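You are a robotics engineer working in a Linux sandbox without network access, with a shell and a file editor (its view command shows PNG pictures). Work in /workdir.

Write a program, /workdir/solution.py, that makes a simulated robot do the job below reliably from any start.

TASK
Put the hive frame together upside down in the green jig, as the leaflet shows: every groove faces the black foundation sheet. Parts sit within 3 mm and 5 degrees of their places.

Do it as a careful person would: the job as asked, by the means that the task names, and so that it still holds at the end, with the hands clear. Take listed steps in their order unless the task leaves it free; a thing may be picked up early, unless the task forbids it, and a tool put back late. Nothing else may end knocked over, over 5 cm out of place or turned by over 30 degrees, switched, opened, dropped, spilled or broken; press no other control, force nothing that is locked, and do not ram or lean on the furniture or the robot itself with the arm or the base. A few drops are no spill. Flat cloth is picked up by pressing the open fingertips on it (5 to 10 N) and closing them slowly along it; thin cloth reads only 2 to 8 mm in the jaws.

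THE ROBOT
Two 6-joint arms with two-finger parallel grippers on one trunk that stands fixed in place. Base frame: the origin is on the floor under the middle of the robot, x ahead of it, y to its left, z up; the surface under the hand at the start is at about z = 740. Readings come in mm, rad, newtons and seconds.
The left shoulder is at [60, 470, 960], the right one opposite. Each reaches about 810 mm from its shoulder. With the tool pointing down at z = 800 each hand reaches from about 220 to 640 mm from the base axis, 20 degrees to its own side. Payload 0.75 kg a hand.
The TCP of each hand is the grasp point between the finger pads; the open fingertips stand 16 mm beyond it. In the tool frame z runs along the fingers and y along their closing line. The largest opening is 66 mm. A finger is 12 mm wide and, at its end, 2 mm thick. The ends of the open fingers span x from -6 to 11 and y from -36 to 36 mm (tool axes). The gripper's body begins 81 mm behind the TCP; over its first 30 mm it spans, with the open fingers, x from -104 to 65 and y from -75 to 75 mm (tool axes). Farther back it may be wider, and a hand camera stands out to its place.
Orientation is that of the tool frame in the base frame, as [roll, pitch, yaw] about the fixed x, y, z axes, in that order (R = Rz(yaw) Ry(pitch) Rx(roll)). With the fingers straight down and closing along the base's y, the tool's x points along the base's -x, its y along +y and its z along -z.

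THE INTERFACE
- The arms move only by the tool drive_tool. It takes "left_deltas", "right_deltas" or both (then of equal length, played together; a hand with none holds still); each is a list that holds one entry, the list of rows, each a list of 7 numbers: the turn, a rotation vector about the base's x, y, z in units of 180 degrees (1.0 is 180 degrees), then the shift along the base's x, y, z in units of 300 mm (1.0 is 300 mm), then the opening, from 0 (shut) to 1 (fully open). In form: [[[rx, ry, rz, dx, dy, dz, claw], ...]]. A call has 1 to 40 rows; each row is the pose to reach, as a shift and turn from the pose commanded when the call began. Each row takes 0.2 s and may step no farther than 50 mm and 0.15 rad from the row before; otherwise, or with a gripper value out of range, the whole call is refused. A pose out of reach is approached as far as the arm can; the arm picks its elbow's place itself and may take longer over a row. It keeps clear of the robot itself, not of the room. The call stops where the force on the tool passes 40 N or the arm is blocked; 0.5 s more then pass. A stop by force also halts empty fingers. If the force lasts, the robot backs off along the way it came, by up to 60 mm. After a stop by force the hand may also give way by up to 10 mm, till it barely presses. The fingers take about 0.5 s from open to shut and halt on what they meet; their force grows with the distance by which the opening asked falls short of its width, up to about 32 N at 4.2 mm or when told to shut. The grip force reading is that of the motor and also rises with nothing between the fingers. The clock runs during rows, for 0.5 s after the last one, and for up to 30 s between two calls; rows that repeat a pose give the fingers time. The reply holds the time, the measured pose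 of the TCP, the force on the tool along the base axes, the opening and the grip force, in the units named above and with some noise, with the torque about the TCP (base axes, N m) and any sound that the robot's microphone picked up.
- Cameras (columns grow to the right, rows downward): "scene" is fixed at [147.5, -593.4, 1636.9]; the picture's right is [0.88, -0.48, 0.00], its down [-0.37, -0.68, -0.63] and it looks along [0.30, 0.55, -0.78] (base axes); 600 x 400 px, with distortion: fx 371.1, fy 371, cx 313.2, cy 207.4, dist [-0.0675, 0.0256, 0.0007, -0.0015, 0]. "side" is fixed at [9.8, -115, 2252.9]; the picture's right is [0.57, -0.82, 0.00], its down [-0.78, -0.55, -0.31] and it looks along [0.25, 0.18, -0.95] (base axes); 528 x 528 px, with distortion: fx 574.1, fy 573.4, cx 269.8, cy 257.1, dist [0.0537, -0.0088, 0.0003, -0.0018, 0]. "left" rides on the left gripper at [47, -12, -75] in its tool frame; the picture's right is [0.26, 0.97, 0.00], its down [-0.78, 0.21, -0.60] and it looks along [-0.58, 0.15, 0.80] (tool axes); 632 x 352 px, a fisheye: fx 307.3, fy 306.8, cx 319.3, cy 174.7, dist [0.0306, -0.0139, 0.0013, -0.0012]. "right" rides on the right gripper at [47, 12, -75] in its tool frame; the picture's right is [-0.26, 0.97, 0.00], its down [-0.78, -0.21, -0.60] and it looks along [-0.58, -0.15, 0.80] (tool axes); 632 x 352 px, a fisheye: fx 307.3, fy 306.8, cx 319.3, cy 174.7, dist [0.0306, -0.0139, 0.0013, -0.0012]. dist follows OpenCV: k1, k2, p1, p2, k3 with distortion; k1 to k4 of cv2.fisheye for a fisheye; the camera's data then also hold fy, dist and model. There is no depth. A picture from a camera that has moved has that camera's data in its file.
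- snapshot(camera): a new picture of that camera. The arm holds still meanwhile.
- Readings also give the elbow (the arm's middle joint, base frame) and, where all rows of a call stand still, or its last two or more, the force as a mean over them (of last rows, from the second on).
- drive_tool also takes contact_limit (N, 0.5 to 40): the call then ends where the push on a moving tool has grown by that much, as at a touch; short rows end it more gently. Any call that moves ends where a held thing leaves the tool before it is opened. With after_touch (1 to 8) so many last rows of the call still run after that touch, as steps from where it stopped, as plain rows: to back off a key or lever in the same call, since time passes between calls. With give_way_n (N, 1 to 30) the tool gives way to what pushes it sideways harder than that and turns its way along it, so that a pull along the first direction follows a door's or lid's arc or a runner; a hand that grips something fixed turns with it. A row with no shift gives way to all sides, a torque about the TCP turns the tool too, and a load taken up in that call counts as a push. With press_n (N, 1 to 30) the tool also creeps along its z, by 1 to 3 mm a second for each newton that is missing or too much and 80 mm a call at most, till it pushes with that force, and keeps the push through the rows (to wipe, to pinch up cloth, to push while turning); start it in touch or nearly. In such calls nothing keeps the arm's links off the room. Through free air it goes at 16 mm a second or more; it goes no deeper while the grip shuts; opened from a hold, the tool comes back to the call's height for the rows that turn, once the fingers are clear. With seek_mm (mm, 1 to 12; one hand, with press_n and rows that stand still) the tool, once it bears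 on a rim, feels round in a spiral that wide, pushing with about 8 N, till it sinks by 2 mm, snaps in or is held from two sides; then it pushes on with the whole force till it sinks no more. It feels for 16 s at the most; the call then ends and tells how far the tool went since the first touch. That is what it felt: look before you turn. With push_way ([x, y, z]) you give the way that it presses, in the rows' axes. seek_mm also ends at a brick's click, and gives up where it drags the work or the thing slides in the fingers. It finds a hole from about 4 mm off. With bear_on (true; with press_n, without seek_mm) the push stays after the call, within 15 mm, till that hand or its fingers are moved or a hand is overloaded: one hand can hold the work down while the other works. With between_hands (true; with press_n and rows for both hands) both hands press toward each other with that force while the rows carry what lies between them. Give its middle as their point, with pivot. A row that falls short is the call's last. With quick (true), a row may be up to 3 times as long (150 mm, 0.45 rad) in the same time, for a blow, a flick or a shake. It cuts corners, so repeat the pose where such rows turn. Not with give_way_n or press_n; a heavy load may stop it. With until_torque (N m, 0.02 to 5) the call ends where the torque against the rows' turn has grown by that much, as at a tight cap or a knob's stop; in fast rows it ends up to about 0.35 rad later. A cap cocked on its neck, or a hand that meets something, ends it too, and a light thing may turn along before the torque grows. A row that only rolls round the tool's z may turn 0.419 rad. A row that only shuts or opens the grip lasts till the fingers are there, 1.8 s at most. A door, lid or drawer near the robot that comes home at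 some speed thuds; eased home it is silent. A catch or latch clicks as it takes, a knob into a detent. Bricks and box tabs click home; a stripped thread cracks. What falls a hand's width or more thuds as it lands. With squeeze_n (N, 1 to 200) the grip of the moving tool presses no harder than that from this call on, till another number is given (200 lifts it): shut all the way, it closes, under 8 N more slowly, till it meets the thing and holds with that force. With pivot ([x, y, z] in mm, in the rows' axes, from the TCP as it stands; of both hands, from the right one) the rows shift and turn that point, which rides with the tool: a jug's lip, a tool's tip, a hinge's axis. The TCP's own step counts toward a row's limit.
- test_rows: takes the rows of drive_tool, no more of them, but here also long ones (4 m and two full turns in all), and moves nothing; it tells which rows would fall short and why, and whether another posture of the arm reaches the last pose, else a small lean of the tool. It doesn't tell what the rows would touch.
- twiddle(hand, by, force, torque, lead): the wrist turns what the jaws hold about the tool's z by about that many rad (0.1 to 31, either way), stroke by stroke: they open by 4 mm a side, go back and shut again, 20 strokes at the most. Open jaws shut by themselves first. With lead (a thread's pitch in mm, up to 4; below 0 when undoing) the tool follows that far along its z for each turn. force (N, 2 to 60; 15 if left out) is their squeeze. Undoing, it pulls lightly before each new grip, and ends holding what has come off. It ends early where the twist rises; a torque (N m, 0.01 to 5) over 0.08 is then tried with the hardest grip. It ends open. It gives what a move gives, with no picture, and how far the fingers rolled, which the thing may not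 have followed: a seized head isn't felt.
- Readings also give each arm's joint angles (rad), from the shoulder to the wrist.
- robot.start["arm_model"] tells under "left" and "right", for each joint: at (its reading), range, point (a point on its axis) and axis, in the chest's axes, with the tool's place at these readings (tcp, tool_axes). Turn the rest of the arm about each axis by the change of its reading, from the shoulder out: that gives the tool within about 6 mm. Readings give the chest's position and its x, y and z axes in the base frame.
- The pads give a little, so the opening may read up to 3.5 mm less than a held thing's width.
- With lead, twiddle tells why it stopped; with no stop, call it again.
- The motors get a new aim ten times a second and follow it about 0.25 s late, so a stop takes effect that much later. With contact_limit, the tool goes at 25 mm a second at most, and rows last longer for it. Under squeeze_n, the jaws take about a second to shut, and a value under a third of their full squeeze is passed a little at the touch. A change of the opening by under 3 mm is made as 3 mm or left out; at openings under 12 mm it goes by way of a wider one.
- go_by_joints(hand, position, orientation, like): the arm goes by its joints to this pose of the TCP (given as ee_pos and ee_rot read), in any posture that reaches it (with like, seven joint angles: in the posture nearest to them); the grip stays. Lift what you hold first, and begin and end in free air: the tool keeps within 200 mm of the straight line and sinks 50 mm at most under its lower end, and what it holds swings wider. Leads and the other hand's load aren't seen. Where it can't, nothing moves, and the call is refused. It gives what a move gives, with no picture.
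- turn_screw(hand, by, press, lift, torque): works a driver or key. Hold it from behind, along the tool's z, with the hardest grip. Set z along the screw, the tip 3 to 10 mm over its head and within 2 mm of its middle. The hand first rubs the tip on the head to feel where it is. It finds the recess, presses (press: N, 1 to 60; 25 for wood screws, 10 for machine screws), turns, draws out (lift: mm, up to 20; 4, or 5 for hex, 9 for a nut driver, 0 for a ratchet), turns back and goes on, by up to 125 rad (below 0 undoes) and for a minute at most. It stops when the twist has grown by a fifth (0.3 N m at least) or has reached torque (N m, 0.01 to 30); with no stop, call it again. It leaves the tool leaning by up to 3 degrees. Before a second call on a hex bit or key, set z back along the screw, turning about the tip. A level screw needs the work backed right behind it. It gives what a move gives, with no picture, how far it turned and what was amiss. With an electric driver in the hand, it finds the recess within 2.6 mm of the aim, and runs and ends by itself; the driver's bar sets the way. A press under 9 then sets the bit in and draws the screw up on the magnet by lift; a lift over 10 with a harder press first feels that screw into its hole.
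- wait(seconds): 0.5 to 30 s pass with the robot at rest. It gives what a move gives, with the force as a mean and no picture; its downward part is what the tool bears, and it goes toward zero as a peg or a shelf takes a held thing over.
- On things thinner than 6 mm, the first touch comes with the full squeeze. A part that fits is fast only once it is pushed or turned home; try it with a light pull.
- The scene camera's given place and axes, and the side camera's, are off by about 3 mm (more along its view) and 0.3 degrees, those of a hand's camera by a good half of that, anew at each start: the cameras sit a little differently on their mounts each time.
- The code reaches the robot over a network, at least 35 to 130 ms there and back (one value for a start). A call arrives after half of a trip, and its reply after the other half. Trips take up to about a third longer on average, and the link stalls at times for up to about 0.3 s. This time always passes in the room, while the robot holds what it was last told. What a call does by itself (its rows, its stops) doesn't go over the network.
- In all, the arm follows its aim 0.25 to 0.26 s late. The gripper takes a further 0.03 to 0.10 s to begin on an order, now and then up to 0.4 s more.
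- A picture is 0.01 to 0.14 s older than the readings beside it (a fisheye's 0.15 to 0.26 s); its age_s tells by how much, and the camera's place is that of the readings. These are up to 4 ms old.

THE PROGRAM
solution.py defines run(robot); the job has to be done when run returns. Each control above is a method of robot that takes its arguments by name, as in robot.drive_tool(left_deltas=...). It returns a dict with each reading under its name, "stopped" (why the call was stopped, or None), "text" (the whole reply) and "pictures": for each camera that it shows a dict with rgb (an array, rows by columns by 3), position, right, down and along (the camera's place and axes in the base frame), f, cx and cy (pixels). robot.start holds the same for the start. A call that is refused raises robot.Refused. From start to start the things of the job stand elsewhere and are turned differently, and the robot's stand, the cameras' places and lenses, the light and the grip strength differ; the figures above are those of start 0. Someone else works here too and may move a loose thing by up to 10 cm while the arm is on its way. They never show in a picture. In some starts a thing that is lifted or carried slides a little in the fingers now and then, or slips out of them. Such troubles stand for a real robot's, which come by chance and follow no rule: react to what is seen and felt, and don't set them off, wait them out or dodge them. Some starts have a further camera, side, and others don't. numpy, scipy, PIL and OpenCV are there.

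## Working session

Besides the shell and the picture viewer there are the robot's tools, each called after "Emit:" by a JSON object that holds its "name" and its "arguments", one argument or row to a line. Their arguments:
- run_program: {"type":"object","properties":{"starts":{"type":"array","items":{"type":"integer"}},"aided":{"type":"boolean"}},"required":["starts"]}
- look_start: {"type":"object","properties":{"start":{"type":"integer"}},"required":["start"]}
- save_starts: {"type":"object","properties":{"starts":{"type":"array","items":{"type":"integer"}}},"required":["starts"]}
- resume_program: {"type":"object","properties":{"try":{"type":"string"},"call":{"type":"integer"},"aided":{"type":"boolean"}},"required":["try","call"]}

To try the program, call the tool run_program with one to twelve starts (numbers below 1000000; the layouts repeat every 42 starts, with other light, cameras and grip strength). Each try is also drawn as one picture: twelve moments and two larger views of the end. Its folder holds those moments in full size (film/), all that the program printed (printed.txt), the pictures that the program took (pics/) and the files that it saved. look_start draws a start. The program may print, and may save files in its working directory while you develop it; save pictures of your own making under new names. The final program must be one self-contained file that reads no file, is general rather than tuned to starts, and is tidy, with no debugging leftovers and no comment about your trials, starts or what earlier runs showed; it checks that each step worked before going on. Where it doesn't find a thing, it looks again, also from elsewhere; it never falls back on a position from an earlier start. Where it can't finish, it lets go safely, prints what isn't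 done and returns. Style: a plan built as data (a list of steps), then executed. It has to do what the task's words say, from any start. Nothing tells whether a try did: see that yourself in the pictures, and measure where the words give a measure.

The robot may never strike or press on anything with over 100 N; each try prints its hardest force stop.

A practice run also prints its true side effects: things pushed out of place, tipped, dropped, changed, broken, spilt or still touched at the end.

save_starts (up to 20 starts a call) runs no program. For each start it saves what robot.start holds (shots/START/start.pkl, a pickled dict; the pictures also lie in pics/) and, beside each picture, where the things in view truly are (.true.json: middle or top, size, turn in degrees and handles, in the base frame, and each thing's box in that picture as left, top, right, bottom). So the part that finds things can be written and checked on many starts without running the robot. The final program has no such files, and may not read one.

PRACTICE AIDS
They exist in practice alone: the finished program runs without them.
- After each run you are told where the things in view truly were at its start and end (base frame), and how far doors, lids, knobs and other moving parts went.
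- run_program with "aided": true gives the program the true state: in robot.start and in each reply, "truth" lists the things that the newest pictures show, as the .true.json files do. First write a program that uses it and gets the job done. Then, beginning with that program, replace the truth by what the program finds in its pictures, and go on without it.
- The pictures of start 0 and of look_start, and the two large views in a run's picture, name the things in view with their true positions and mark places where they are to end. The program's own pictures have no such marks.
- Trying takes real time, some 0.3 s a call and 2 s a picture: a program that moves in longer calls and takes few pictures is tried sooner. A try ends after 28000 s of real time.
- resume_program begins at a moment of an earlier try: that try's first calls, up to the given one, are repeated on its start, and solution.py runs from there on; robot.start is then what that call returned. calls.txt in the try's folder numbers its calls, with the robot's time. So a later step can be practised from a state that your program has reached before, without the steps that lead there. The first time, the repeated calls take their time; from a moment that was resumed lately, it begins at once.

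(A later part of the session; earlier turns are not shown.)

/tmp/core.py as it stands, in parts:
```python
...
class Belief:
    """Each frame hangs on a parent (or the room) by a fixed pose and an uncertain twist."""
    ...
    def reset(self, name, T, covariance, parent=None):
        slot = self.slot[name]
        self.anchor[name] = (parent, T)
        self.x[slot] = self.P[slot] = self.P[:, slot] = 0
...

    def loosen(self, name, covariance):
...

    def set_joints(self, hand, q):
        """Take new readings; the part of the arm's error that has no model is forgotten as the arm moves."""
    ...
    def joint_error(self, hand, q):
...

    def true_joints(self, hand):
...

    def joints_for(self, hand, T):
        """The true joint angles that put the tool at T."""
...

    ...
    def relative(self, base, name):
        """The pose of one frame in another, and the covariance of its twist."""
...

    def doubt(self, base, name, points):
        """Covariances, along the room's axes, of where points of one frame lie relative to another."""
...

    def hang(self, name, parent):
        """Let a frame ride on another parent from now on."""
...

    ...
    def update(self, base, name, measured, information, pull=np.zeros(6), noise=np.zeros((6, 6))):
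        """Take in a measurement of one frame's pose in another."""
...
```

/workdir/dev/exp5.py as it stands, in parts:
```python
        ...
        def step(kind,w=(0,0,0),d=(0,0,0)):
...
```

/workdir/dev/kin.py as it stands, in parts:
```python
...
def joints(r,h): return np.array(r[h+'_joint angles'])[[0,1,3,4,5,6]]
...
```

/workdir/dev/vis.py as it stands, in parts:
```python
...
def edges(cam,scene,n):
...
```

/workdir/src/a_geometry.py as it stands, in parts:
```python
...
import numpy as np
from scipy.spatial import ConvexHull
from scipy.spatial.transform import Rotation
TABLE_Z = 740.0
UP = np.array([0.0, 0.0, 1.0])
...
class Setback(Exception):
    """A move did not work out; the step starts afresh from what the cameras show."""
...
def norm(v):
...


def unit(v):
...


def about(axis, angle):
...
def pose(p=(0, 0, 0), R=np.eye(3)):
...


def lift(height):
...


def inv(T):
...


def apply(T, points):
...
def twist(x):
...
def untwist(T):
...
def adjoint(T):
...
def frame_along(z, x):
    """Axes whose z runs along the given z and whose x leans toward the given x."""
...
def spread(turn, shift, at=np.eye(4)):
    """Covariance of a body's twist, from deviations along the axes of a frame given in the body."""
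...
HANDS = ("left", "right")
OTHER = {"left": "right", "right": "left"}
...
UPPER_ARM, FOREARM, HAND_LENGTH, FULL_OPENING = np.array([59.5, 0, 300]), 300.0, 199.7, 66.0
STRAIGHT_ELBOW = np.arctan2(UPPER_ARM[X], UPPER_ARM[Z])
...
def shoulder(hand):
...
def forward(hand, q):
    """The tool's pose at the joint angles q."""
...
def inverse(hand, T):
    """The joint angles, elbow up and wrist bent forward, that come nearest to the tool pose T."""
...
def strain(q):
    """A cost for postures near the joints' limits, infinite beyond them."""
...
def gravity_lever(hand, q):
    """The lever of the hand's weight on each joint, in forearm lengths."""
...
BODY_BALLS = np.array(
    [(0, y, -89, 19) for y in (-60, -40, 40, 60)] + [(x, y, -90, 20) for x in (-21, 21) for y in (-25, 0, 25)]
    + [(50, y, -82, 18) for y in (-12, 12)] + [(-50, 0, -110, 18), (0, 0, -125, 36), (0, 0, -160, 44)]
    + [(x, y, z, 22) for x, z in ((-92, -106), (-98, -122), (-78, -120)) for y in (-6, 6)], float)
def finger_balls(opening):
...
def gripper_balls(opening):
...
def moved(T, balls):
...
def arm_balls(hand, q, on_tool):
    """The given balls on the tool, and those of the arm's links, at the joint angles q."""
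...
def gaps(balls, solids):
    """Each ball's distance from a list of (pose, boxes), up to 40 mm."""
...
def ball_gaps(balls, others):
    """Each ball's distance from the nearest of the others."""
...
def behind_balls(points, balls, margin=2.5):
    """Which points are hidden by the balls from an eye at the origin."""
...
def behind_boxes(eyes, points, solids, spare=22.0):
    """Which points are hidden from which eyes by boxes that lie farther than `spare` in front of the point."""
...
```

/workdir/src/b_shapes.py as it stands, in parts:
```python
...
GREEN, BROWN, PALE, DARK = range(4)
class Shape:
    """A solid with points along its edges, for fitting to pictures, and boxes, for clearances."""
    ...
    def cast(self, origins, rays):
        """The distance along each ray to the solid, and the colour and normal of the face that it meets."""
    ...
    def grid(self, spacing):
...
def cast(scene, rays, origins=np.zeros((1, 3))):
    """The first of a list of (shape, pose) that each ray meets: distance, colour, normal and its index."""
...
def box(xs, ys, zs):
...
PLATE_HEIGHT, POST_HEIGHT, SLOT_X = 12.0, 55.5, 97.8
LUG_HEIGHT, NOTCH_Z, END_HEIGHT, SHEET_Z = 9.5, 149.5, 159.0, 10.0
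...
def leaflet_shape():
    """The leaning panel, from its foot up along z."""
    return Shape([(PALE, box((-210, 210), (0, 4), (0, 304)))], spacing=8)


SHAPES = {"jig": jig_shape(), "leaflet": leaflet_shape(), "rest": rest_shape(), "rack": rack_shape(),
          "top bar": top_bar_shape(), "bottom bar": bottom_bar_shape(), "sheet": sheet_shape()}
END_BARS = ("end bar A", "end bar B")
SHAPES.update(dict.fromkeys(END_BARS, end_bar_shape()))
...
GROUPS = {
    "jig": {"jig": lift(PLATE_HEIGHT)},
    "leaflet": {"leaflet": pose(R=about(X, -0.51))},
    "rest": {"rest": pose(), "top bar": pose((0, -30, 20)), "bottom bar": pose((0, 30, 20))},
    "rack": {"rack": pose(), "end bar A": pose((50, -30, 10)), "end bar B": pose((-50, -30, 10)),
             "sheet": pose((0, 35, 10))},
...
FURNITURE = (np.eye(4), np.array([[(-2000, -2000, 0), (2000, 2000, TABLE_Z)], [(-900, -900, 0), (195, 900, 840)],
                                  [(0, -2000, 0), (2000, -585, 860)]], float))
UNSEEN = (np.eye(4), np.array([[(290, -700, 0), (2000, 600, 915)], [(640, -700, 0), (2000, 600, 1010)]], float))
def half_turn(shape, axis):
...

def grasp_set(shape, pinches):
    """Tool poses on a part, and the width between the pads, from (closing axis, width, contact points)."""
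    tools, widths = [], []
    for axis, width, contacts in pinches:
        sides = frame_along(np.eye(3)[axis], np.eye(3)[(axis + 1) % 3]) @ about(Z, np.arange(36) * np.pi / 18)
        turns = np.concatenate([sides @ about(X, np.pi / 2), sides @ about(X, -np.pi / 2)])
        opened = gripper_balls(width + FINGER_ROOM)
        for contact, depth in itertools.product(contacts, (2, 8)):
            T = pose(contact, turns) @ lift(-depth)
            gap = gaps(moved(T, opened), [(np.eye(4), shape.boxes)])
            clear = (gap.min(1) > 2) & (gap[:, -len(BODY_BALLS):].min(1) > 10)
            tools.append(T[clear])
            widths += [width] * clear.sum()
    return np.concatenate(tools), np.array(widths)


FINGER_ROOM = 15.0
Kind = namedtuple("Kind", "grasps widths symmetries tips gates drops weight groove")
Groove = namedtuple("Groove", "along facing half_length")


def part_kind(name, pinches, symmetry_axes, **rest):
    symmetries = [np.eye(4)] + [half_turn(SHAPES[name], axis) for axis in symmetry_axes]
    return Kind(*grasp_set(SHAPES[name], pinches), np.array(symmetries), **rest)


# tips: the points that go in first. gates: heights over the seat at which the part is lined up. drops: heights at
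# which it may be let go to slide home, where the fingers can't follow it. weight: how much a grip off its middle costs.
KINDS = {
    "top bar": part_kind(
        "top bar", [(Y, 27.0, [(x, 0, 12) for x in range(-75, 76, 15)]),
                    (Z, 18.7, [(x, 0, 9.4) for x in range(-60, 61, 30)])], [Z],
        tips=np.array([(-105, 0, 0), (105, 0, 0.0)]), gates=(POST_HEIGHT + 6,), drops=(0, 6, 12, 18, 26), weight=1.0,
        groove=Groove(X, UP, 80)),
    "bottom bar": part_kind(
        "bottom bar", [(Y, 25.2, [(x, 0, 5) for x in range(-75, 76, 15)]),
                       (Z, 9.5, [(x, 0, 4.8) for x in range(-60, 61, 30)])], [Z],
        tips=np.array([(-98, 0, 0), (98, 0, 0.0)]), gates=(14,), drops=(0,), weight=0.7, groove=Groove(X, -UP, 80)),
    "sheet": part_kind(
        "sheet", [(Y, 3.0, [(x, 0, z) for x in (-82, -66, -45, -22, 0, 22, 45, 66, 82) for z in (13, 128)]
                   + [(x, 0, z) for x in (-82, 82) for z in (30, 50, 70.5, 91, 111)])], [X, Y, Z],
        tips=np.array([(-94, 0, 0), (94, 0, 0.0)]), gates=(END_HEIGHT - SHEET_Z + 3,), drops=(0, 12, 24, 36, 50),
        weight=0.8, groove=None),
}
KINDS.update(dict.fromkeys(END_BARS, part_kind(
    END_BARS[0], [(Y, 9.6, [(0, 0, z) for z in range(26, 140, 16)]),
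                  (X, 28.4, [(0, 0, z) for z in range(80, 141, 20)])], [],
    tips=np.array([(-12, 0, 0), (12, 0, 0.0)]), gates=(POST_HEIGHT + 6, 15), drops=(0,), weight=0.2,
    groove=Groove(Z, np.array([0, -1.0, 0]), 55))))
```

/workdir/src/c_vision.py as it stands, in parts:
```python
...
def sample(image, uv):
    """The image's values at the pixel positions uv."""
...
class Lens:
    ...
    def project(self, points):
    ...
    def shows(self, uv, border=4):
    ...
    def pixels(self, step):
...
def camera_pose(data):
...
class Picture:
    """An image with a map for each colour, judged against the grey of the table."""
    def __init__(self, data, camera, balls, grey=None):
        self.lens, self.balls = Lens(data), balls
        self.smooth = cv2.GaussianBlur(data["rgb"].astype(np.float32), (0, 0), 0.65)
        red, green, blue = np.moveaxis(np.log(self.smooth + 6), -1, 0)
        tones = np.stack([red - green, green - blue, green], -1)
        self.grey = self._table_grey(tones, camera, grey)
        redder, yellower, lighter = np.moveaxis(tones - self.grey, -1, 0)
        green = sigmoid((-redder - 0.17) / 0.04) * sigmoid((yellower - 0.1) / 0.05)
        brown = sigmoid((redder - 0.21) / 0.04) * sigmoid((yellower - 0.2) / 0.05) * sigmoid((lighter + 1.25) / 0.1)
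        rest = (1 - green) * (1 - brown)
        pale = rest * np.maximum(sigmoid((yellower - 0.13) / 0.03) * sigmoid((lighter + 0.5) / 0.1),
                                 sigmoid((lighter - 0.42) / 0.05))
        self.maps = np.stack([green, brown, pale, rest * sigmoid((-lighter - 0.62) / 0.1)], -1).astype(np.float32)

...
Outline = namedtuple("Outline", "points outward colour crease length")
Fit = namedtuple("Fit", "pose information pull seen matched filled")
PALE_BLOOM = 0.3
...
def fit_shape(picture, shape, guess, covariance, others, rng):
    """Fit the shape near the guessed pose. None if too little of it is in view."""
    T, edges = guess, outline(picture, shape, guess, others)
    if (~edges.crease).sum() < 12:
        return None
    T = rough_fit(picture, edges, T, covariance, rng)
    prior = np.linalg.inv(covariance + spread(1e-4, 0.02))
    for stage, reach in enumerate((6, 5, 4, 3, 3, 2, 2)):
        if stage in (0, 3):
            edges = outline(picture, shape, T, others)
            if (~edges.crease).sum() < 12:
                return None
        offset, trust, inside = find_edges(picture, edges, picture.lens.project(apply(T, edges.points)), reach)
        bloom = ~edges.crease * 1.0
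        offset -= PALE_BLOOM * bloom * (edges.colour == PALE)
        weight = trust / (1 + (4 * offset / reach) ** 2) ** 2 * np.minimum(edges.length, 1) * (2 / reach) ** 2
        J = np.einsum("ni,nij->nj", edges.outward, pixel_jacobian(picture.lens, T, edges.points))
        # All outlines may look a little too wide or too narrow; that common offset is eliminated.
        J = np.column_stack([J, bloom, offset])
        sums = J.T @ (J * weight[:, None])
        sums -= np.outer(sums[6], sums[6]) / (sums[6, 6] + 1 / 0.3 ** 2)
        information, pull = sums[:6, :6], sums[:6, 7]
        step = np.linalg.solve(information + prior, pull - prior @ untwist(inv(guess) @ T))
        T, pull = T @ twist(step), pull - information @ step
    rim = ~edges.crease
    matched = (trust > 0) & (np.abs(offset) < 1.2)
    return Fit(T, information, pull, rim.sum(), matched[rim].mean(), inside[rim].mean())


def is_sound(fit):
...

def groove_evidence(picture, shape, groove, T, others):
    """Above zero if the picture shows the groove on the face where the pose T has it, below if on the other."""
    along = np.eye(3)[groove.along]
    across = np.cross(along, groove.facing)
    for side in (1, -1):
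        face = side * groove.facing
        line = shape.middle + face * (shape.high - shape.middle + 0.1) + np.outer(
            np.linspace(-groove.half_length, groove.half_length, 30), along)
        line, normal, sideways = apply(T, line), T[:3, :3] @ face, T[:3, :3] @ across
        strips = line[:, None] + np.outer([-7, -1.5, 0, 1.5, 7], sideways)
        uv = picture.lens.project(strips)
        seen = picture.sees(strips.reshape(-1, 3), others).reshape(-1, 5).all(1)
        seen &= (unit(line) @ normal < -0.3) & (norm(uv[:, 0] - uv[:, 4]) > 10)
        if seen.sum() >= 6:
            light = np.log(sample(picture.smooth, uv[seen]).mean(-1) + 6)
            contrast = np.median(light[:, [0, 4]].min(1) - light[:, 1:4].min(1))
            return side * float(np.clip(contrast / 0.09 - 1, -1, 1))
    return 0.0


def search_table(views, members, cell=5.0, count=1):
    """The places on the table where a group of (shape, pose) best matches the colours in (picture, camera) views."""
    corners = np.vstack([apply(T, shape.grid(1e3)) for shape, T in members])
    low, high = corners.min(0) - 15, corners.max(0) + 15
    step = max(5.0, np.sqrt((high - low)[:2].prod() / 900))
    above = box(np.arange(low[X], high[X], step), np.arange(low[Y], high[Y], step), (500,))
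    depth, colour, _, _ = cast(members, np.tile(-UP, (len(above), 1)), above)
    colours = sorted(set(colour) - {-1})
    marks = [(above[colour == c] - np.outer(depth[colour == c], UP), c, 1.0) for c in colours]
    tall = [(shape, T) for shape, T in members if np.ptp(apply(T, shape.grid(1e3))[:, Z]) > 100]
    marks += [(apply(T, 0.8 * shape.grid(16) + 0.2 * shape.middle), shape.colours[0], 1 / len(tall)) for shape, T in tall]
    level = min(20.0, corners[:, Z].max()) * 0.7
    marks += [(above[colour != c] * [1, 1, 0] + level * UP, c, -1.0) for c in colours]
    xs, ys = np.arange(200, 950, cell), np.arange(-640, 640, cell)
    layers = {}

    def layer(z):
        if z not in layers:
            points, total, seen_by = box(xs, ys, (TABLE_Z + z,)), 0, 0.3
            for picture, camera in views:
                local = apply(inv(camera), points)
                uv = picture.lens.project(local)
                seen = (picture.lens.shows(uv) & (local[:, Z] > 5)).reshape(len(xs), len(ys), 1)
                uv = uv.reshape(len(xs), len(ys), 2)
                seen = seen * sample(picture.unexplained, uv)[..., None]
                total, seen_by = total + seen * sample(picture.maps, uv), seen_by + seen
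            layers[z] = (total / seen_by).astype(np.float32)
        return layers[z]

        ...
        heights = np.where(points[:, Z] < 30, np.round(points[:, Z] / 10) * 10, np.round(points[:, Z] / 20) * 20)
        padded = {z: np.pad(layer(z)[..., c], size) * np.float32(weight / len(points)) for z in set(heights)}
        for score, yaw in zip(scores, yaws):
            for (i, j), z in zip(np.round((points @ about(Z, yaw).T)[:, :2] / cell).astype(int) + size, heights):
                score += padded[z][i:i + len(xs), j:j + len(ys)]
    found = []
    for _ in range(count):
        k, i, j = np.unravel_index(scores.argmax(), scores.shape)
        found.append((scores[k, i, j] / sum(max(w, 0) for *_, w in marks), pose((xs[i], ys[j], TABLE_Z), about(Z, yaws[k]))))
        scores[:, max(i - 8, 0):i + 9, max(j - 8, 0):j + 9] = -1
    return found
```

```bash
cd /workdir/src; python - <<'E'
import re
s=open('b_shapes.py').read()
s=s.replace('''"end bar A": pose((50, -30, 10)), "end bar B": pose((-50, -30, 10))''','''"end bar A": pose((-50, -30, 10)), "end bar B": pose((50, -30, 10))''')
s=s.replace('''    return Shape([(PALE, box((-210, 210), (0, 4), (0, 304)))], spacing=8)''','''    shape = Shape([(PALE, box((-210, 210), (0, 4), (0, 304)))], spacing=8)
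    shape.boxes = shape.boxes + [(-10, -6, 0), (10, 100, 10)]
    return shape''')
old=s[s.index('def grasp_set'):s.index('# tips: the points')]
new='''FINGER_ROOM = 15.0
Grasps = namedtuple("Grasps", "tool width cost")
Kind = namedtuple("Kind", "grasps symmetries tips gates drops groove")
Groove = namedtuple("Groove", "along facing half_length")


def pick_out(rows, which):
    return type(rows)(*(column[which] for column in rows))


def grasp_set(shape, pinches, weight):
    """Tool poses on a part from (closing axis, width, contact points). Shallow and lopsided grips cost more."""
    sets = []
    for axis, width, contacts in pinches:
        sides = frame_along(np.eye(3)[axis], np.eye(3)[(axis + 1) % 3]) @ about(Z, np.arange(36) * np.pi / 18)
        turns = np.concatenate([sides @ about(X, np.pi / 2), sides @ about(X, -np.pi / 2)])
        opened = gripper_balls(width + FINGER_ROOM)
        for contact, (short, cost) in itertools.product(contacts, ((2, 0), (8, 0.15), (13, 0.8))):
            T = pose(contact, turns) @ lift(-short)
            gap = gaps(moved(T, opened), [(np.eye(4), shape.boxes)])
            T = T[(gap.min(1) > 2) & (gap[:, -len(BODY_BALLS):].min(1) > 10)]
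            cost += weight * (norm(contact - shape.middle) / 60) ** 2
            sets.append((T, np.full(len(T), width), np.full(len(T), cost)))
    return Grasps(*map(np.concatenate, zip(*sets)))


def part_kind(name, pinches, weight, symmetry_axes, **rest):
    symmetries = [np.eye(4)] + [half_turn(SHAPES[name], axis) for axis in symmetry_axes]
    return Kind(grasp_set(SHAPES[name], pinches, weight), symmetries, **rest)


'''
s=s.replace(old,new)
old=s[s.index('# tips: the points'):]
new='''# tips: the points that go in first. gates: heights over the seat at which the part is lined up. drops: heights at
# which it may be let go to slide home, where the fingers can't follow it.
KINDS = {
    "top bar": part_kind(
        "top bar", [(Y, 27.0, [(x, 0, 12) for x in range(-75, 76, 15)]),
                    (Z, 18.7, [(x, 0, 9.4) for x in range(-60, 61, 30)])], 0.8, [Z],
        tips=np.array([(-105, 0, 0), (105, 0, 0.0)]), gates=(POST_HEIGHT + 6,), drops=(0, 6, 12, 18, 26),
        groove=Groove(X, UP, 80)),
    "bottom bar": part_kind(
        "bottom bar", [(Y, 25.2, [(x, 0, 5) for x in range(-75, 76, 15)]),
                       (Z, 9.5, [(x, 0, 4.8) for x in range(-60, 61, 30)])], 0.5, [Z],
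        tips=np.array([(-98, 0, 0), (98, 0, 0.0)]), gates=(14,), drops=(0,), groove=Groove(X, -UP, 80)),
    "sheet": part_kind(
        "sheet", [(Y, 3.0, [(x, 0, z) for x in (-82, -66, -45, -22, 0, 22, 45, 66, 82) for z in (13, 128)]
                   + [(x, 0, z) for x in (-82, 82) for z in (30, 50, 70.5, 91, 111)])], 0.4, [X, Y, Z],
        tips=np.array([(-94, 0, 0), (94, 0, 0.0)]), gates=(END_HEIGHT - SHEET_Z + 3,), drops=(0, 12, 24, 36, 50),
        groove=None),
}
KINDS.update(dict.fromkeys(END_BARS, part_kind(
    END_BARS[0], [(Y, 9.6, [(0, 0, z) for z in range(26, 140, 16)]),
                  (X, 28.4, [(0, 0, z) for z in range(80, 141, 20)])], 0.15, [],
    tips=np.array([(-12, 0, 0), (12, 0, 0.0)]), gates=(POST_HEIGHT + 6, 15), drops=(0,),
    groove=Groove(Z, np.array([0, -1.0, 0]), 55))))


'''
s=s.replace(old,new);open('b_shapes.py','w').write(s)
s=open('c_vision.py').read()
s=s.replace('"pose information pull seen matched filled"','"pose information pull noise seen matched filled"')
s=s.replace('''    return Fit(T, information, pull, rim.sum(), matched[rim].mean(), inside[rim].mean())''','''    centre = edges.points.mean(0)
    sight = centre - inv(T)[:3, 3]
    noise = spread(0.003, 0.1 + norm(sight) * np.array([0.0006, 0.0006, 0.004]),
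                   pose(centre, frame_along(sight, [0.31, 0.57, 0.76])))
    return Fit(T, information, pull, noise, np.minimum(edges.length, 1)[rim].sum(), matched[rim].mean(),
               inside[rim].mean())''')
s=s.replace('''def groove_evidence(''','''def surprise(fit, guess, covariance):
    """The squared distance, in standard deviations, between a fit and the guess."""
    H = fit.information
    pull = fit.pull - H @ untwist(inv(fit.pose) @ guess)
    return pull @ np.linalg.pinv(H + H @ (covariance + fit.noise) @ H, 1e-12, hermitian=True) @ pull


def groove_evidence(''')
s=s.replace('''        self.lens, self.balls = Lens(data), balls
''','''        self.lens, self.balls = Lens(data), balls
''')
s=s.replace('''def search_table(views, members, cell=5.0, count=1):
    """The places on the table where a group of (shape, pose) best matches the colours in (picture, camera) views."""
''','''def search_table(views, members, known, count=1, cell=5.0):
    """The places on the table where a group of (shape, pose) best matches the colours in the (picture, camera) views.

    What the known things explain does not count. Gives (score up to 1, pose of the group) for the best places.
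    """
''')
s=s.replace('''    layers = {}

''','''    layers, evidence = {}, []
    for picture, camera in views:
        uv = picture.lens.pixels(4)
        rays = picture.lens.rays(uv.reshape(-1, 2))
        free = ~behind_balls(rays * 2000, picture.balls)
        explained = cast([(shape, inv(camera) @ T) for shape, T in known], rays)[1]
        masks = np.column_stack([free] + [explained != c for c in range(4)]).reshape(uv.shape[:2] + (5,))
        masks = cv2.resize(cv2.erode(masks.astype(np.float32), np.ones((2, 2))), tuple(picture.lens.size))
        evidence.append((picture.lens, inv(camera), masks[..., 0].copy(), picture.maps * masks[..., 1:]))

''')
old=s[s.index('            for picture, camera in views:\n                local'):s.index('            layers[z] = ')]
s=s.replace(old,'''            for lens, to_camera, free, maps in evidence:
                local = apply(to_camera, points).reshape(len(xs), len(ys), 3)
                uv = lens.project(local)
                seen = (lens.shows(uv) * (local[..., Z] > 5) * sample(free, uv))[..., None]
                total, seen_by = total + seen * sample(maps, uv), seen_by + seen
''')
s=s.replace('''        found.append((scores[k, i, j] / sum(max(w, 0) for *_, w in marks), pose((xs[i], ys[j], TABLE_Z), about(Z, yaws[k]))))
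''','''        found.append((scores[k, i, j] / sum(max(weight, 0) for _, _, weight in marks),
                      pose((xs[i], ys[j], TABLE_Z), about(Z, yaws[k]))))
''')
open('c_vision.py','w').write(s)
E
cat > e_plan.py <<'E'
# ---------------------------------------------------------------------------------------------------------------------
# Searching for paths, grasps, hand-overs and views. Joint angles here are true ones, not readings.

JOINT_WEIGHT = np.array([1.0, 1.0, 0.8, 0.4, 0.4, 0.25])
STAND_OFF, LEAD_IN, PATH_GAP = 50.0, 16.0, 18.0
HAND_OVER_COST, DROP_COST = 1.2, 0.035


def travel(a, b):
    return norm((a - b) * JOINT_WEIGHT)


def joint_line(hand, a, b, step):
    """Evenly spaced postures after a up to b, such that the tool moves by about `step` from one to the next."""
    T = forward(hand, np.linspace(a, b, 9))
    moves = untwist(inv(T[:-1]) @ T[1:])
    count = 8 * max(norm(moves[:, 3:]).max(), 260 * norm(moves[:, :3]).max()) / step
    return np.linspace(a, b, int(count) + 2)[1:]


def find_path(hand, start, goal, on_tool, solids, others, rng):
    """Postures to pass on the way to the goal, clear of the solids and the other balls; None if there is no way."""
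    def clearance(q):
        balls = arm_balls(hand, q, on_tool)
        return balls[..., :3], np.minimum(gaps(balls, solids), ball_gaps(balls, others) - 10)

    ends, end_gaps = clearance(np.array([start, goal]))

    def is_free(a, b):
        centres, gap = clearance(joint_line(hand, a, b, 16))
        allowed = (end_gaps[:, None] - 1.5 + 0.2 * norm(centres - ends[:, None])).min(0)
        return (gap >= np.minimum(allowed, PATH_GAP)).all()

    if is_free(start, goal):
        return [goal]
    vias = []
    for T in forward(hand, np.array([start, goal])):
        inward = unit((shoulder(hand) - T[:3, 3]) * [1, 1, 0])
        shifts = [up * UP + back * inward for up in (0, 40, 110, 190) for back in (0, 50, 130)][1:]
        vias += [inverse(hand, pose(shifts) @ T), inverse(hand, T @ lift([-50, -120]))]
    mixed = start + (goal - start) * rng.uniform(0, 1, (40, 6))
    mixed += rng.normal(size=(40, 6)) * [0.3, 0.25, 0.3, 0.3, 0.3, 0.3] + [0, -0.35, 0.1, 0, 0, 0]
    vias = np.vstack(vias + [mixed])
    vias = vias[np.isfinite(strain(vias))]
    nodes = np.vstack([start, goal, vias[clearance(vias)[1].min(1) > 6]])
    lengths, checked = travel(nodes[:, None], nodes) + 0.15, set()
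    for _ in range(250):
        distances, before = dijkstra(lengths, indices=1, return_predecessors=True)
        if not np.isfinite(distances[0]):
            break
        route = [0]
        while route[-1] != 1:
            route.append(before[route[-1]])
        for i, j in zip(route, route[1:]):
            if (i, j) not in checked and not is_free(nodes[i], nodes[j]):
                lengths[i, j] = lengths[j, i] = np.inf
                break
            checked.add((i, j))
        else:
            return list(nodes[route[1:]])
    return None


def stroke_cost(hand, stops, widths, solids):
    """What it costs to pass stacks of tool poses (stop, candidate) with the fingers just open around the widths."""
    q = inverse(hand, stops)
    strains = strain(q)
    cost = (strains.max(0) + strains.mean(0)) / 2
    cost[np.abs(np.diff(q, axis=0)).max((0, 2)) > 0.9] = np.inf
    for width in np.unique(widths):
        on_tool = gripper_balls(width + FINGER_ROOM)
        bulky = np.arange(len(on_tool) + 8) >= len(on_tool) - len(BODY_BALLS)
        tightest = np.full(len(cost), 40.0)
        for stop in q:
            some = np.isfinite(cost) & (widths == width) & (tightest > 0)
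            gap = gaps(arm_balls(hand, stop[some], on_tool), solids) - np.where(bulky, 5, 1)
            tightest[some] = np.minimum(tightest[some], gap.min(1))
        cost += np.where(tightest > 0, np.clip(1 - tightest / 7, 0, 1) ** 2, np.inf)
    return cost


def grasp_stops(tools, rise):
    """Backed off, at the part, and raised with it."""
    return np.stack([tools @ lift(-STAND_OFF), tools @ lift(-0.4 * STAND_OFF), tools]
                    + [lift(rise * share) @ tools for share in (0.25, 0.6, 1)])


def placing_costs(hand, kind, seat, grasps, solids):
    """For each grasp: the cost of the best way to seat the part, with its symmetry's index and its drop."""
    best = np.full((len(grasps.cost), 3), np.inf)
    for drop in kind.drops:
        for k, symmetry in enumerate(kind.symmetries):
            some = np.flatnonzero(best[:, 0] > DROP_COST * drop + 0.3)
            stops = grasp_stops(lift(drop) @ seat @ symmetry @ grasps.tool[some], kind.gates[0] + LEAD_IN - drop)
            cost = stroke_cost(hand, stops, grasps.width[some], solids) + DROP_COST * drop
            better = cost < best[some, 0]
            best[some[better], 0], best[some[better], 1:] = cost[better], (k, drop)
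    return best.T


def varied_best(grasps, cost, count=70):
    """The cheapest grasps, leaving out those that are much like a cheaper one; the given cost is added to theirs."""
    total = grasps.cost + cost
    order = np.argsort(total)[:np.isfinite(total).sum()]
    tools = grasps.tool[order]
    key = np.round(np.hstack([tools[:, :3, 3] / 18, tools[:, :3, Z] * 2.5, tools[:, :3, X] * 0.7])) + 0.0
    order = order[np.sort(np.unique(key, axis=0, return_index=True)[1])[:count]]
    return Grasps(grasps.tool[order], grasps.width[order], total[order])


def gripper_gap(giver, taker):
    """How near two grippers on one part come while one arrives and the other leaves."""
    balls = [moved(g.tool @ lift([0, -22, -STAND_OFF]), gripper_balls(g.width + FINGER_ROOM)) for g in (giver, taker)]
    return min(ball_gaps(balls[0], balls[1][0]).min(), ball_gaps(balls[1][1:], balls[0][0]).min())


def find_meeting(hand, giver, taker, shape, now, solids, rng):
    """A pose for the part at which the other hand can take it over, with its cost; None if there is none."""
    count = 2500
    turns = Rotation.random(count, random_state=rng).as_matrix()
    middles = rng.uniform((330, -130, 900), (470, 130, 1100), (count, 3))
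    T = pose(middles, turns) @ pose(-shape.middle)
    cost, postures = 0.002 * (middles[:, Z] - 900), []
    for name, grasp in ((hand, giver), (OTHER[hand], taker)):
        tools = T @ grasp.tool
        q = inverse(name, np.stack([tools, tools @ lift(-STAND_OFF)]))
        twisting = np.abs((np.cross(middles - tools[:, :3, 3], UP) * tools[:, :3, Y]).sum(1))
        cost += strain(q).sum(0) + 0.25 * travel(q[0], now[name]) + 0.006 * twisting
        cost[np.abs(q[0] - q[1]).max(1) > 0.7] = np.inf
        postures.append((name, q, gripper_balls(FULL_OPENING)))
    for k in np.argsort(cost)[:min(25, np.isfinite(cost).sum())]:
        a, b = (arm_balls(name, q[:, k], on_tool) for name, q, on_tool in postures)
        part = moved(T[k], part_balls(shape))
        apart = min(ball_gaps(a[:, -8:], b).min(), ball_gaps(b[:, -8:], a).min())
        if apart > 20 and min(gaps(balls, solids).min() for balls in (a, b, part)) > 25:
            return cost[k], T[k]
    return None


def find_hand_over(hand, givers, takers, shape, now, solids, rng):
    """The cheapest (cost, giver, taker, pose of the part) among the grasps of this hand and of the other."""
    facing = givers.tool[:, :3, Z] @ takers.tool[:, :3, Z].T
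    costs = givers.cost[:, None] + takers.cost + HAND_OVER_COST + 0.8 * np.maximum(facing, 0)
    best, meetings = (np.inf, None, None, None), 0
    for i, j in zip(*np.unravel_index(np.argsort(costs, axis=None)[:2500], costs.shape)):
        if costs[i, j] > best[0] - 0.2 or meetings == 14:
            break
        giver, taker = pick_out(givers, i), pick_out(takers, j)
        gap = gripper_gap(giver, taker)
        cost = costs[i, j] + 0.05 * max(0, 26 - gap)
        if gap > 12 and cost < best[0] - 0.1:
            meetings += 1
            meeting = find_meeting(hand, giver, taker, shape, now, solids, rng)
            if meeting and cost + 0.3 * meeting[0] < best[0]:
                best = (cost + 0.3 * meeting[0], giver, taker, meeting[1])
    return best


def part_balls(shape):
    points = shape.grid(24)
    return np.column_stack([points, np.full(len(points), 2.0)])


Sight = namedtuple("Sight", "points doubts distance facing", defaults=((120, 280), None))


def doubts_after(sight, eyes, seen):
    """The covariances of the sight's points after a picture from each of the eyes."""
    lines = sight.points - eyes[:, None]
    across = np.eye(3) - unit(lines)[..., None] * unit(lines)[..., None, :]
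    sharpness = seen / (0.1 + 0.0014 * norm(lines)) ** 2
    return np.linalg.inv(np.linalg.inv(sight.doubts + 1e-3 * np.eye(3)) + across * sharpness[..., None, None])


def doubt_size(doubts):
    """Root mean square deviation; height counts less."""
    return np.sqrt((np.diagonal(doubts, axis1=-2, axis2=-1) @ [1, 1, 0.25]).mean(-1))


def rank_views(hand, lens, mount, sight, now, solids, blockers, keep_off, rng):
    """Postures, best first, from which the hand's camera tells most about the sight's points."""
    count, on_tool = 3000, gripper_balls(FULL_OPENING)
    fingers = moved(inv(mount), finger_balls(FULL_OPENING))
    aims = lens.rays(rng.uniform(lens.size * [0.3, 0.15], lens.size * [0.7, 0.8], (400, 2)))
    aims = aims[~behind_balls(aims * 200, fingers, 9)]
    aims = aims[rng.integers(len(aims), size=count)]
    targets = sight.points[rng.integers(len(sight.points), size=count)]
    targets += rng.integers(2, size=(count, 1)) * (sight.points.mean(0) - targets)
    back = unit(rng.normal(size=(count, 3)))
    back[:, Z] = np.abs(back[:, Z]) + 0.1
    eyes = targets + unit(back) * rng.uniform(*sight.distance, (count, 1))
    turns = frame_along(-back, rng.normal(size=(count, 3))) @ frame_along(aims, [1, 0, 0]).transpose(0, 2, 1)
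    q = np.vstack([now, inverse(hand, pose(eyes, turns) @ inv(mount))])
    q = q[np.isfinite(strain(q))]
    cameras = forward(hand, q) @ mount
    eyes, local = cameras[:, :3, 3], apply(inv(cameras), sight.points)
    seen = lens.shows(lens.project(local), 25) & (local[..., Z] > 20) & ~behind_balls(local, fingers, 6)
    seen &= ~behind_balls(local, moved(inv(cameras), blockers), 4) & ~behind_boxes(eyes, sight.points, solids)
    if sight.facing is not None:
        seen &= np.abs(unit(sight.points - eyes[:, None]) @ sight.facing) > 0.55
    after = doubts_after(sight, eyes, seen)
    cost = np.log(doubt_size(after)) + 0.08 * travel(q, now) + 0.1 * strain(q) + np.where(seen.any(1), 0, np.inf)
    order = np.argsort(cost)[:min(200, np.isfinite(cost).sum())]
    balls = arm_balls(hand, q[order], on_tool)
    order = order[(gaps(balls, solids).min(1) > 22) & (ball_gaps(balls, keep_off).min(1) > 32)]
    return list(zip(q[order], after[order]))


E
cat > f_robot.py <<'E'
# ---------------------------------------------------------------------------------------------------------------------
# Driving the soft arms

class Arm:
    """Turns wanted joint readings into rows, leading each joint by its sag and by the play that its friction leaves."""

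    PLAY = np.array([0.0045, 0.012, 0.008, 0.002, 0.002, 0.002])
    SAG = np.array([0, 0.0105, 0.0065, 0.02, 0.02, 0])

    def __init__(self, hand):
        self.hand = hand
        self.command, self.in_step = None, False
        self.way, self.trim = np.zeros(6), np.zeros(6)
        self.asked = self.opening = FULL_OPENING

    def lead(self, q):
        return self.way * self.PLAY + self.trim - self.SAG * gravity_lever(self.hand, q)

    def commands(self, now, path):
        """The commands for a path of readings; each joint's play is taken up before it has to move."""
        commands = []
        for q in path:
            way = np.where(np.abs(q - now) > 0.001, np.sign(q - now), self.way)
            turned, self.way = (way != self.way)[:3].any(), way
            if turned and not commands:
                commands.append(now + self.lead(now))
            commands.append(q + self.lead(q))
            now = q
        return np.maximum(commands, [-9, -9, STRAIGHT_ELBOW + 0.12, -9, -9, -9])

    def calls(self, commands):
        """The rows for the commands, call by call, each with the command that it ends at."""
        steps = []
        for a, b in zip([self.command, *commands], commands):
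            steps += list(joint_line(self.hand, a, b, 37))
        for first in range(0, len(steps), 40):
            origin, T = forward(self.hand, self.command), forward(self.hand, np.array(steps[first:first + 40]))
            turns = Rotation.from_matrix(T[:, :3, :3] @ origin[:3, :3].T).as_rotvec() / np.pi
            rows = np.column_stack([turns, (T - origin)[:, :3, 3] / 300, np.full(len(T), self.asked / FULL_OPENING)])
            self.command = steps[first:first + 40][-1]
            yield rows.tolist()


def tool_reading(reply, hand):
    return pose(reply[hand + "_ee_pos"], Rotation.from_euler("xyz", reply[hand + "_ee_rot"]).as_matrix())


class Cell:
    """The robot with what it knows of its work place: moving, looking and gripping."""

    def __init__(self, robot):
        self.robot, self.rng = robot, np.random.default_rng(0)
        pictures = robot.start["pictures"]
        self.fixed_cameras = [name for name in pictures if name not in HANDS]
        self.belief = Belief(list(SHAPES) + [(name, "camera") for name in pictures])
        self.arms = {hand: Arm(hand) for hand in HANDS}
        self.lenses = {name: Lens(data) for name, data in pictures.items()}
        self.mounts, self.greys = {}, {}
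        self.known, self.held, self.grooves = [], {}, {}
        self.surveyed, self.reserved = False, {}
        self.read(robot.start)
        for name, data in pictures.items():
            if name in HANDS:
                self.mounts[name] = inv(tool_reading(robot.start, name)) @ camera_pose(data)
                self.belief.reset((name, "camera"), self.mounts[name], spread(0.003, (1.2, 1.2, 1.8)), name)
            else:
                self.belief.reset((name, "camera"), camera_pose(data), spread(0.005, (3, 3, 6)))

    def read(self, reply):
        for hand, arm in self.arms.items():
            self.belief.set_joints(hand, inverse(hand, tool_reading(reply, hand)))
            arm.opening = reply[hand + "_opening"]

    # The model of the room

    def solids(self, *left_out):
        things = [(self.belief.pose(name), SHAPES[name].boxes) for name in self.known if name not in left_out]
        return [FURNITURE] + things + ([] if self.surveyed else [UNSEEN])

    def balls(self, hand):
        return arm_balls(hand, self.belief.true_joints(hand), gripper_balls(self.arms[hand].opening))

    def load(self, hand):
        """The balls of the gripper and of what it holds."""
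        balls = gripper_balls(max(self.arms[hand].opening, self.arms[hand].asked))
        if hand not in self.held:
            return balls
        return np.vstack([balls, moved(self.in_hand(hand), part_balls(SHAPES[self.held[hand]]))])

    def in_hand(self, hand):
        return self.belief.relative(hand, self.held[hand])[0]

    # Moving

    def drive(self, hand, commands):
        """Send commands; False if the arm was stopped on the way."""
        arm, arrived = self.arms[hand], True
        for rows in arm.calls(commands):
            reply = self.robot.drive_tool(**{hand + "_deltas": [rows]})
            self.read(reply)
            if reply["stopped"] or "out of reach" in reply["text"]:
                arm.command, arm.in_step, arrived = self.belief.joints[hand], False, False
                arm.way, arm.trim = np.zeros(6), np.zeros(6)
                break
        for holder, part in list(self.held.items()):
            if self.arms[holder].opening < 0.3 * KINDS[part].grasps.width.min():
                del self.held[holder]
                self.forget(part)
                raise Setback(f"the {part} left the {holder} hand")
        return arrived

    def follow(self, hand, path, learn=1.0):
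        """Pass true joint angles. What the arm is off by in the end goes into its trim."""
        arm, path = self.arms[hand], np.array(path)
        readings = path - self.belief.joint_error(hand, path)
        if not self.drive(hand, arm.commands(self.belief.joints[hand], [*readings, readings[-1]])):
            raise Setback(f"the {hand} arm was stopped")
        arm.trim = np.clip(arm.trim + learn * (readings[-1] - self.belief.joints[hand]), -0.025, 0.025)

    def get_in_step(self, hand):
        """Make the commanded pose a known one."""
        arm = self.arms[hand]
        if not arm.in_step:
            q = self.belief.joints[hand]
            arm.command = q + arm.lead(q)
            T = forward(hand, arm.command)
            self.read(self.robot.go_by_joints(hand=hand, position=T[:3, 3].tolist(), like=np.insert(q, 2, 0).tolist(),
                                              orientation=Rotation.from_matrix(T[:3, :3]).as_euler("xyz").tolist()))
            arm.in_step = True

    def path_to(self, hand, goal):
        return find_path(hand, self.belief.true_joints(hand), goal, self.load(hand), self.solids(self.held.get(hand)),
                         self.balls(OTHER[hand]), self.rng)

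    def pass_through(self, hand, corners):
        self.get_in_step(hand)
        path = [self.belief.true_joints(hand)]
        for corner in corners:
            path += [*joint_line(hand, path[-1], corner, 26 if hand in self.held else 34), corner]
        self.arms[hand].trim *= 0.3
        self.follow(hand, path[1:], learn=0.7)

    def go(self, hand, goal):
        """Go round all things to a posture; an idle other arm makes way."""
        other = OTHER[hand]
        crowded = ball_gaps(arm_balls(hand, goal, self.load(hand)), self.balls(other)).min() < 45
        if crowded and other not in self.held:
            self.park(other)
        corners = self.path_to(hand, goal)
        if corners is None and other not in self.held:
            self.park(other)
            corners = self.path_to(hand, goal)
        if corners is None:
            raise Setback(f"no way for the {hand} arm")
        self.pass_through(hand, corners)

    def park(self, hand):
        goal = np.array([0.35, -0.2, 1.6, 0.0, 1.4, 0.0])
        corners = self.path_to(hand, goal)
        if corners is None:
            raise Setback(f"no way back for the {hand} arm")
        self.pass_through(hand, corners)

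    def slide(self, hand, T, step=10.0, learn=0.8):
        """Move the tool straight to T."""
        start = self.belief.pose(hand)
        change = untwist(inv(start) @ T)
        count = int(max(norm(change[3:]), 200 * norm(change[:3])) / step) + 1
        path = self.belief.joints_for(hand, start @ twist(np.outer(np.arange(1, count + 1) / count, change)))
        if np.abs(np.diff(np.vstack([self.belief.true_joints(hand), path]), axis=0)).max() > 0.6:
            raise Setback(f"the {hand} arm can't move straight there")
        self.follow(hand, path, learn)

    def settle(self, hand, T, points=np.zeros((1, 3)), tolerance=0.7, weights=(1, 1, 1), tries=6):
        """Bring the tool to T until the given points on it are within the tolerance."""
        for _ in range(tries):
            if norm((apply(self.belief.pose(hand), points) - apply(T, points)) * weights).max() < tolerance:
                break
            self.slide(hand, T)

    def set_opening(self, hand, opening):
        arm = self.arms[hand]
        if opening != arm.asked:
            arm.asked = min(opening, FULL_OPENING)
            self.drive(hand, [arm.command] * 4)

    # Looking

    def snap(self, camera):
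        data = self.robot.snapshot(camera=camera)["pictures"][camera]
        if camera in HANDS:
            self.belief.set_joints(camera, inverse(camera, camera_pose(data) @ inv(self.mounts[camera])))
        return self.develop(camera, data)

    def develop(self, camera, data):
        T = self.belief.pose((camera, "camera"))
        balls = [moved(self.belief.pose(hand), finger_balls(self.arms[hand].opening)) if hand == camera
                 else self.balls(hand) for hand in HANDS]
        picture = Picture(data, T, moved(inv(T), np.vstack(balls)), self.greys.get(camera))
        self.greys[camera] = picture.grey
        return picture

    def scene(self, camera, left_out):
        to_camera = inv(self.belief.pose((camera, "camera")))
        return [(SHAPES[name], to_camera @ self.belief.pose(name)) for name in self.known if name != left_out]

    def slack(self, name, turn, shift):
        """A covariance for how a thing may have slid: between the pads if it is held, else on what it stands on."""
        for hand, part in self.held.items():
            if part == name:
                return spread(turn * np.array([0.15, 1, 0.15]), shift * np.array([1, 0.05, 1]), inv(self.in_hand(hand)))
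        level = pose(SHAPES[name].middle, self.belief.pose(name)[:3, :3].T)
        return spread(turn * np.array([0.4, 0.4, 1]), shift * np.array([1, 1, 0.4]), level)

    def measure(self, camera, picture, name):
        """Fit one thing to a picture. True if it is there, False if it is not, None if the picture doesn't tell."""
        eye, others = (camera, "camera"), self.scene(camera, name)
        guess, covariance = self.belief.relative(eye, name)
        slacks = [0] if name == "jig" else [0, self.slack(name, 0.04, 3), self.slack(name, 0.15, 10)]
        best = None
        for slack in slacks:
            fit = fit_shape(picture, SHAPES[name], guess, covariance + slack, others, self.rng)
            if fit is None and best is None:
                return None
            if fit and (best is None or fit.matched > best[0].matched + 0.08 or not best[2]):
                best = (fit, slack, is_sound(fit) and surprise(fit, guess, covariance + slack) < 30)
            if best[2] and best[0].matched > 0.75:
                break
        fit, slack, sound = best
        if not sound:
            return False if fit.seen > 60 and fit.filled < 0.5 else None
        self.belief.loosen(name, slack)
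        self.belief.update(eye, name, fit.pose, fit.information, fit.pull, fit.noise)
        if name in KINDS and KINDS[name].groove:
            self.weigh_groove(name, groove_evidence(picture, SHAPES[name], KINDS[name].groove, fit.pose, others))
        return True

    def weigh_groove(self, name, evidence):
        """Turn the part over in the model when most pictures have its groove on the other face."""
        self.grooves[name] = self.grooves.get(name, 0) + evidence
        if self.grooves[name] < 0:
            self.belief.shift(name, half_turn(SHAPES[name], KINDS[name].groove.along))
            self.grooves[name] *= -1

    def look(self, camera, names, picture=None):
        picture = picture or self.snap(camera)
        names = [name for name in dict.fromkeys(["jig", *names]) if name in self.known]
        return {name: self.measure(camera, picture, name) for name in names}

    def aim(self, hand, sight):
        """Put the hand's camera where it tells most about the sight; gives the doubts that should then be left."""
        self.set_opening(hand, FULL_OPENING)
        other = self.balls(OTHER[hand])
        keep_off = np.vstack([other, self.reserved.get(OTHER[hand], other)])
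        mount = self.belief.relative(hand, (hand, "camera"))[0]
        now = self.belief.true_joints(hand)
        for q, after in rank_views(hand, self.lenses[hand], mount, sight, now, self.solids(), other, keep_off,
                                   self.rng)[:5]:
            corners = self.path_to(hand, q) if travel(q, now) > 0 else []
            if corners is not None:
                if corners:
                    self.pass_through(hand, corners)
                return after
        return None

    def add(self, name, T, turn, shift):
        """Take a thing as standing at about T; turn and shift are deviations along the room's axes."""
        self.belief.reset(name, T, spread(turn, shift, pose(SHAPES[name].middle, T[:3, :3].T)))
        self.grooves.pop(name, None)
        if name not in self.known:
            self.known.append(name)

    def forget(self, name):
        if name in self.known:
            self.known.remove(name)

    # Gripping

    def grip(self, hand, part, width):
        """Shut the fingers on a part; the pads centre and align it. False if they don't find it."""
        self.set_opening(hand, 0)
        if not max(width - 4, 0.3 * width) < self.arms[hand].opening < width + 2.5:
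            return False
        self.belief.hang(part, hand)
        T, middle = self.belief.relative(hand, part)[0], SHAPES[part].middle
        self.belief.loosen(part, spread((0.04, 0.015, 0.04), (0.7, 3, 0.7), inv(T)))
        normal = T[:3, np.abs(T[Y, :3]).argmax()]
        T = twist(np.r_[np.cross(normal * np.sign(normal[Y]), [0, 1, 0]), 0, 0, 0]) @ T
        T[Y, 3] -= apply(T, [middle])[0, Y]
        to_tool = adjoint(T)
        self.belief.update(hand, part, T, to_tool.T @ np.diag([1, 0, 1, 0, 0, 0] / np.float64(0.012 ** 2)
                                                              + [0, 0, 0, 0, 1 / 0.4 ** 2, 0]) @ to_tool)
        self.held = {hand: part}
        return True


E
cat > g_job.py <<'E'
# ---------------------------------------------------------------------------------------------------------------------
# The job

END_SIDES = {"end bar A": 1, "end bar B": -1}
AREAS = {"middle": box((500, 620), (-160, -50, 60, 170), (TABLE_Z,)),
         "right": box((380, 520, 660), (-480, -380, -280, -170), (TABLE_Z,)),
         "left": box((380, 520, 660), (160, 270, 380, 490), (TABLE_Z + 50,))}


class Job(Cell):
    """The steps of the assembly."""

    def __init__(self, robot):
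        super().__init__(robot)
        self.placed = []

    # Finding things

    def sweep(self, hand, area, count):
        """Pictures of an area from well above it, each with its camera's pose."""
        views, doubts = [], np.tile(400 * np.eye(3), (len(area), 1, 1))
        for _ in range(count):
            after = self.aim(hand, Sight(area, doubts, (330, 460)))
            if after is not None:
                doubts, picture = after, self.snap(hand)
                self.look(hand, [], picture)
                views.append((picture, self.belief.pose((hand, "camera"))))
        return views

    def fixed_views(self):
        return [(self.snap(camera), self.belief.pose((camera, "camera"))) for camera in self.fixed_cameras]

    def search(self, views, members, count=1):
        known = [(SHAPES[name], self.belief.pose(name)) for name in self.known if name not in members]
        return search_table(views, [(SHAPES[name], T) for name, T in members.items()], known, count)

    def find_group(self, group, views):
        score, T = self.search(views, GROUPS[group])[0]
        if score < 0.3:
            return False
        if group == "jig" and T[Y, X] < 0:
            T = T @ pose(R=about(Z, np.pi))
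        for name, local in GROUPS[group].items():
            tilt = 0.015 if name in (*END_BARS, "sheet") else 0.002
            self.add(name, T @ local, (tilt, tilt, 0.06), (15, 15, 0.3) if group == "jig" else (6, 6, 0.4))
        return True

    def find_jig(self):
        """Find the jig, and from it the first estimate of each arm's errors."""
        for _ in range(4):
            self.forget("jig")
            views = {}
            for hand in HANDS:
                self.get_in_step(hand)
                views.update(zip([hand], self.sweep(hand, AREAS["middle"], 1)))
            views = {**dict(zip(self.fixed_cameras, self.fixed_views())), **views}
            if self.find_group("jig", list(views.values())):
                seen = {camera: self.look(camera, [], picture)["jig"] for camera, (picture, _) in views.items()}
                if all(seen.get(hand) for hand in HANDS):
                    return
        raise Setback("the jig was not found")

    def survey(self):
        """Find the rest and the rack with their parts, and the leaflet."""
        missing = ["leaflet", "rest", "rack"]
        views = []
        for _ in range(3):
            for hand in HANDS:
                views += self.sweep(hand, AREAS["middle"], 1) + self.sweep(hand, AREAS[hand], 2)
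            views += self.fixed_views()
            missing = [group for group in missing if not self.find_group(group, views)]
            if not missing:
                self.surveyed = True
                return
        raise Setback("not found: " + ", ".join(missing))

    def company(self, part):
        """The things to fit along with a part: those in the jig, and those that it came with."""
        group = next(names for names in GROUPS.values() if part in names)
        return [*self.placed, part] + [name for name in group if part not in self.held.values()]

    def key_points(self, part):
        shape = SHAPES[part]
        reach = 0.85 * (shape.high - shape.middle)
        return np.unique(shape.middle + box(*((-r, r) if r > 50 else (0,) for r in reach)), axis=0)

    def inspect(self, hand, part, accuracy):
        """Look at a part until its place relative to the hand, and the side of its groove, are clear."""
        groove, points, seen = KINDS[part].groove, self.key_points(part), False
        for _ in range(5):
            T, doubts = self.belief.pose(part), self.belief.doubt(hand, part, points)
            unsure = groove is not None and self.grooves.get(part, 0) < 0.7
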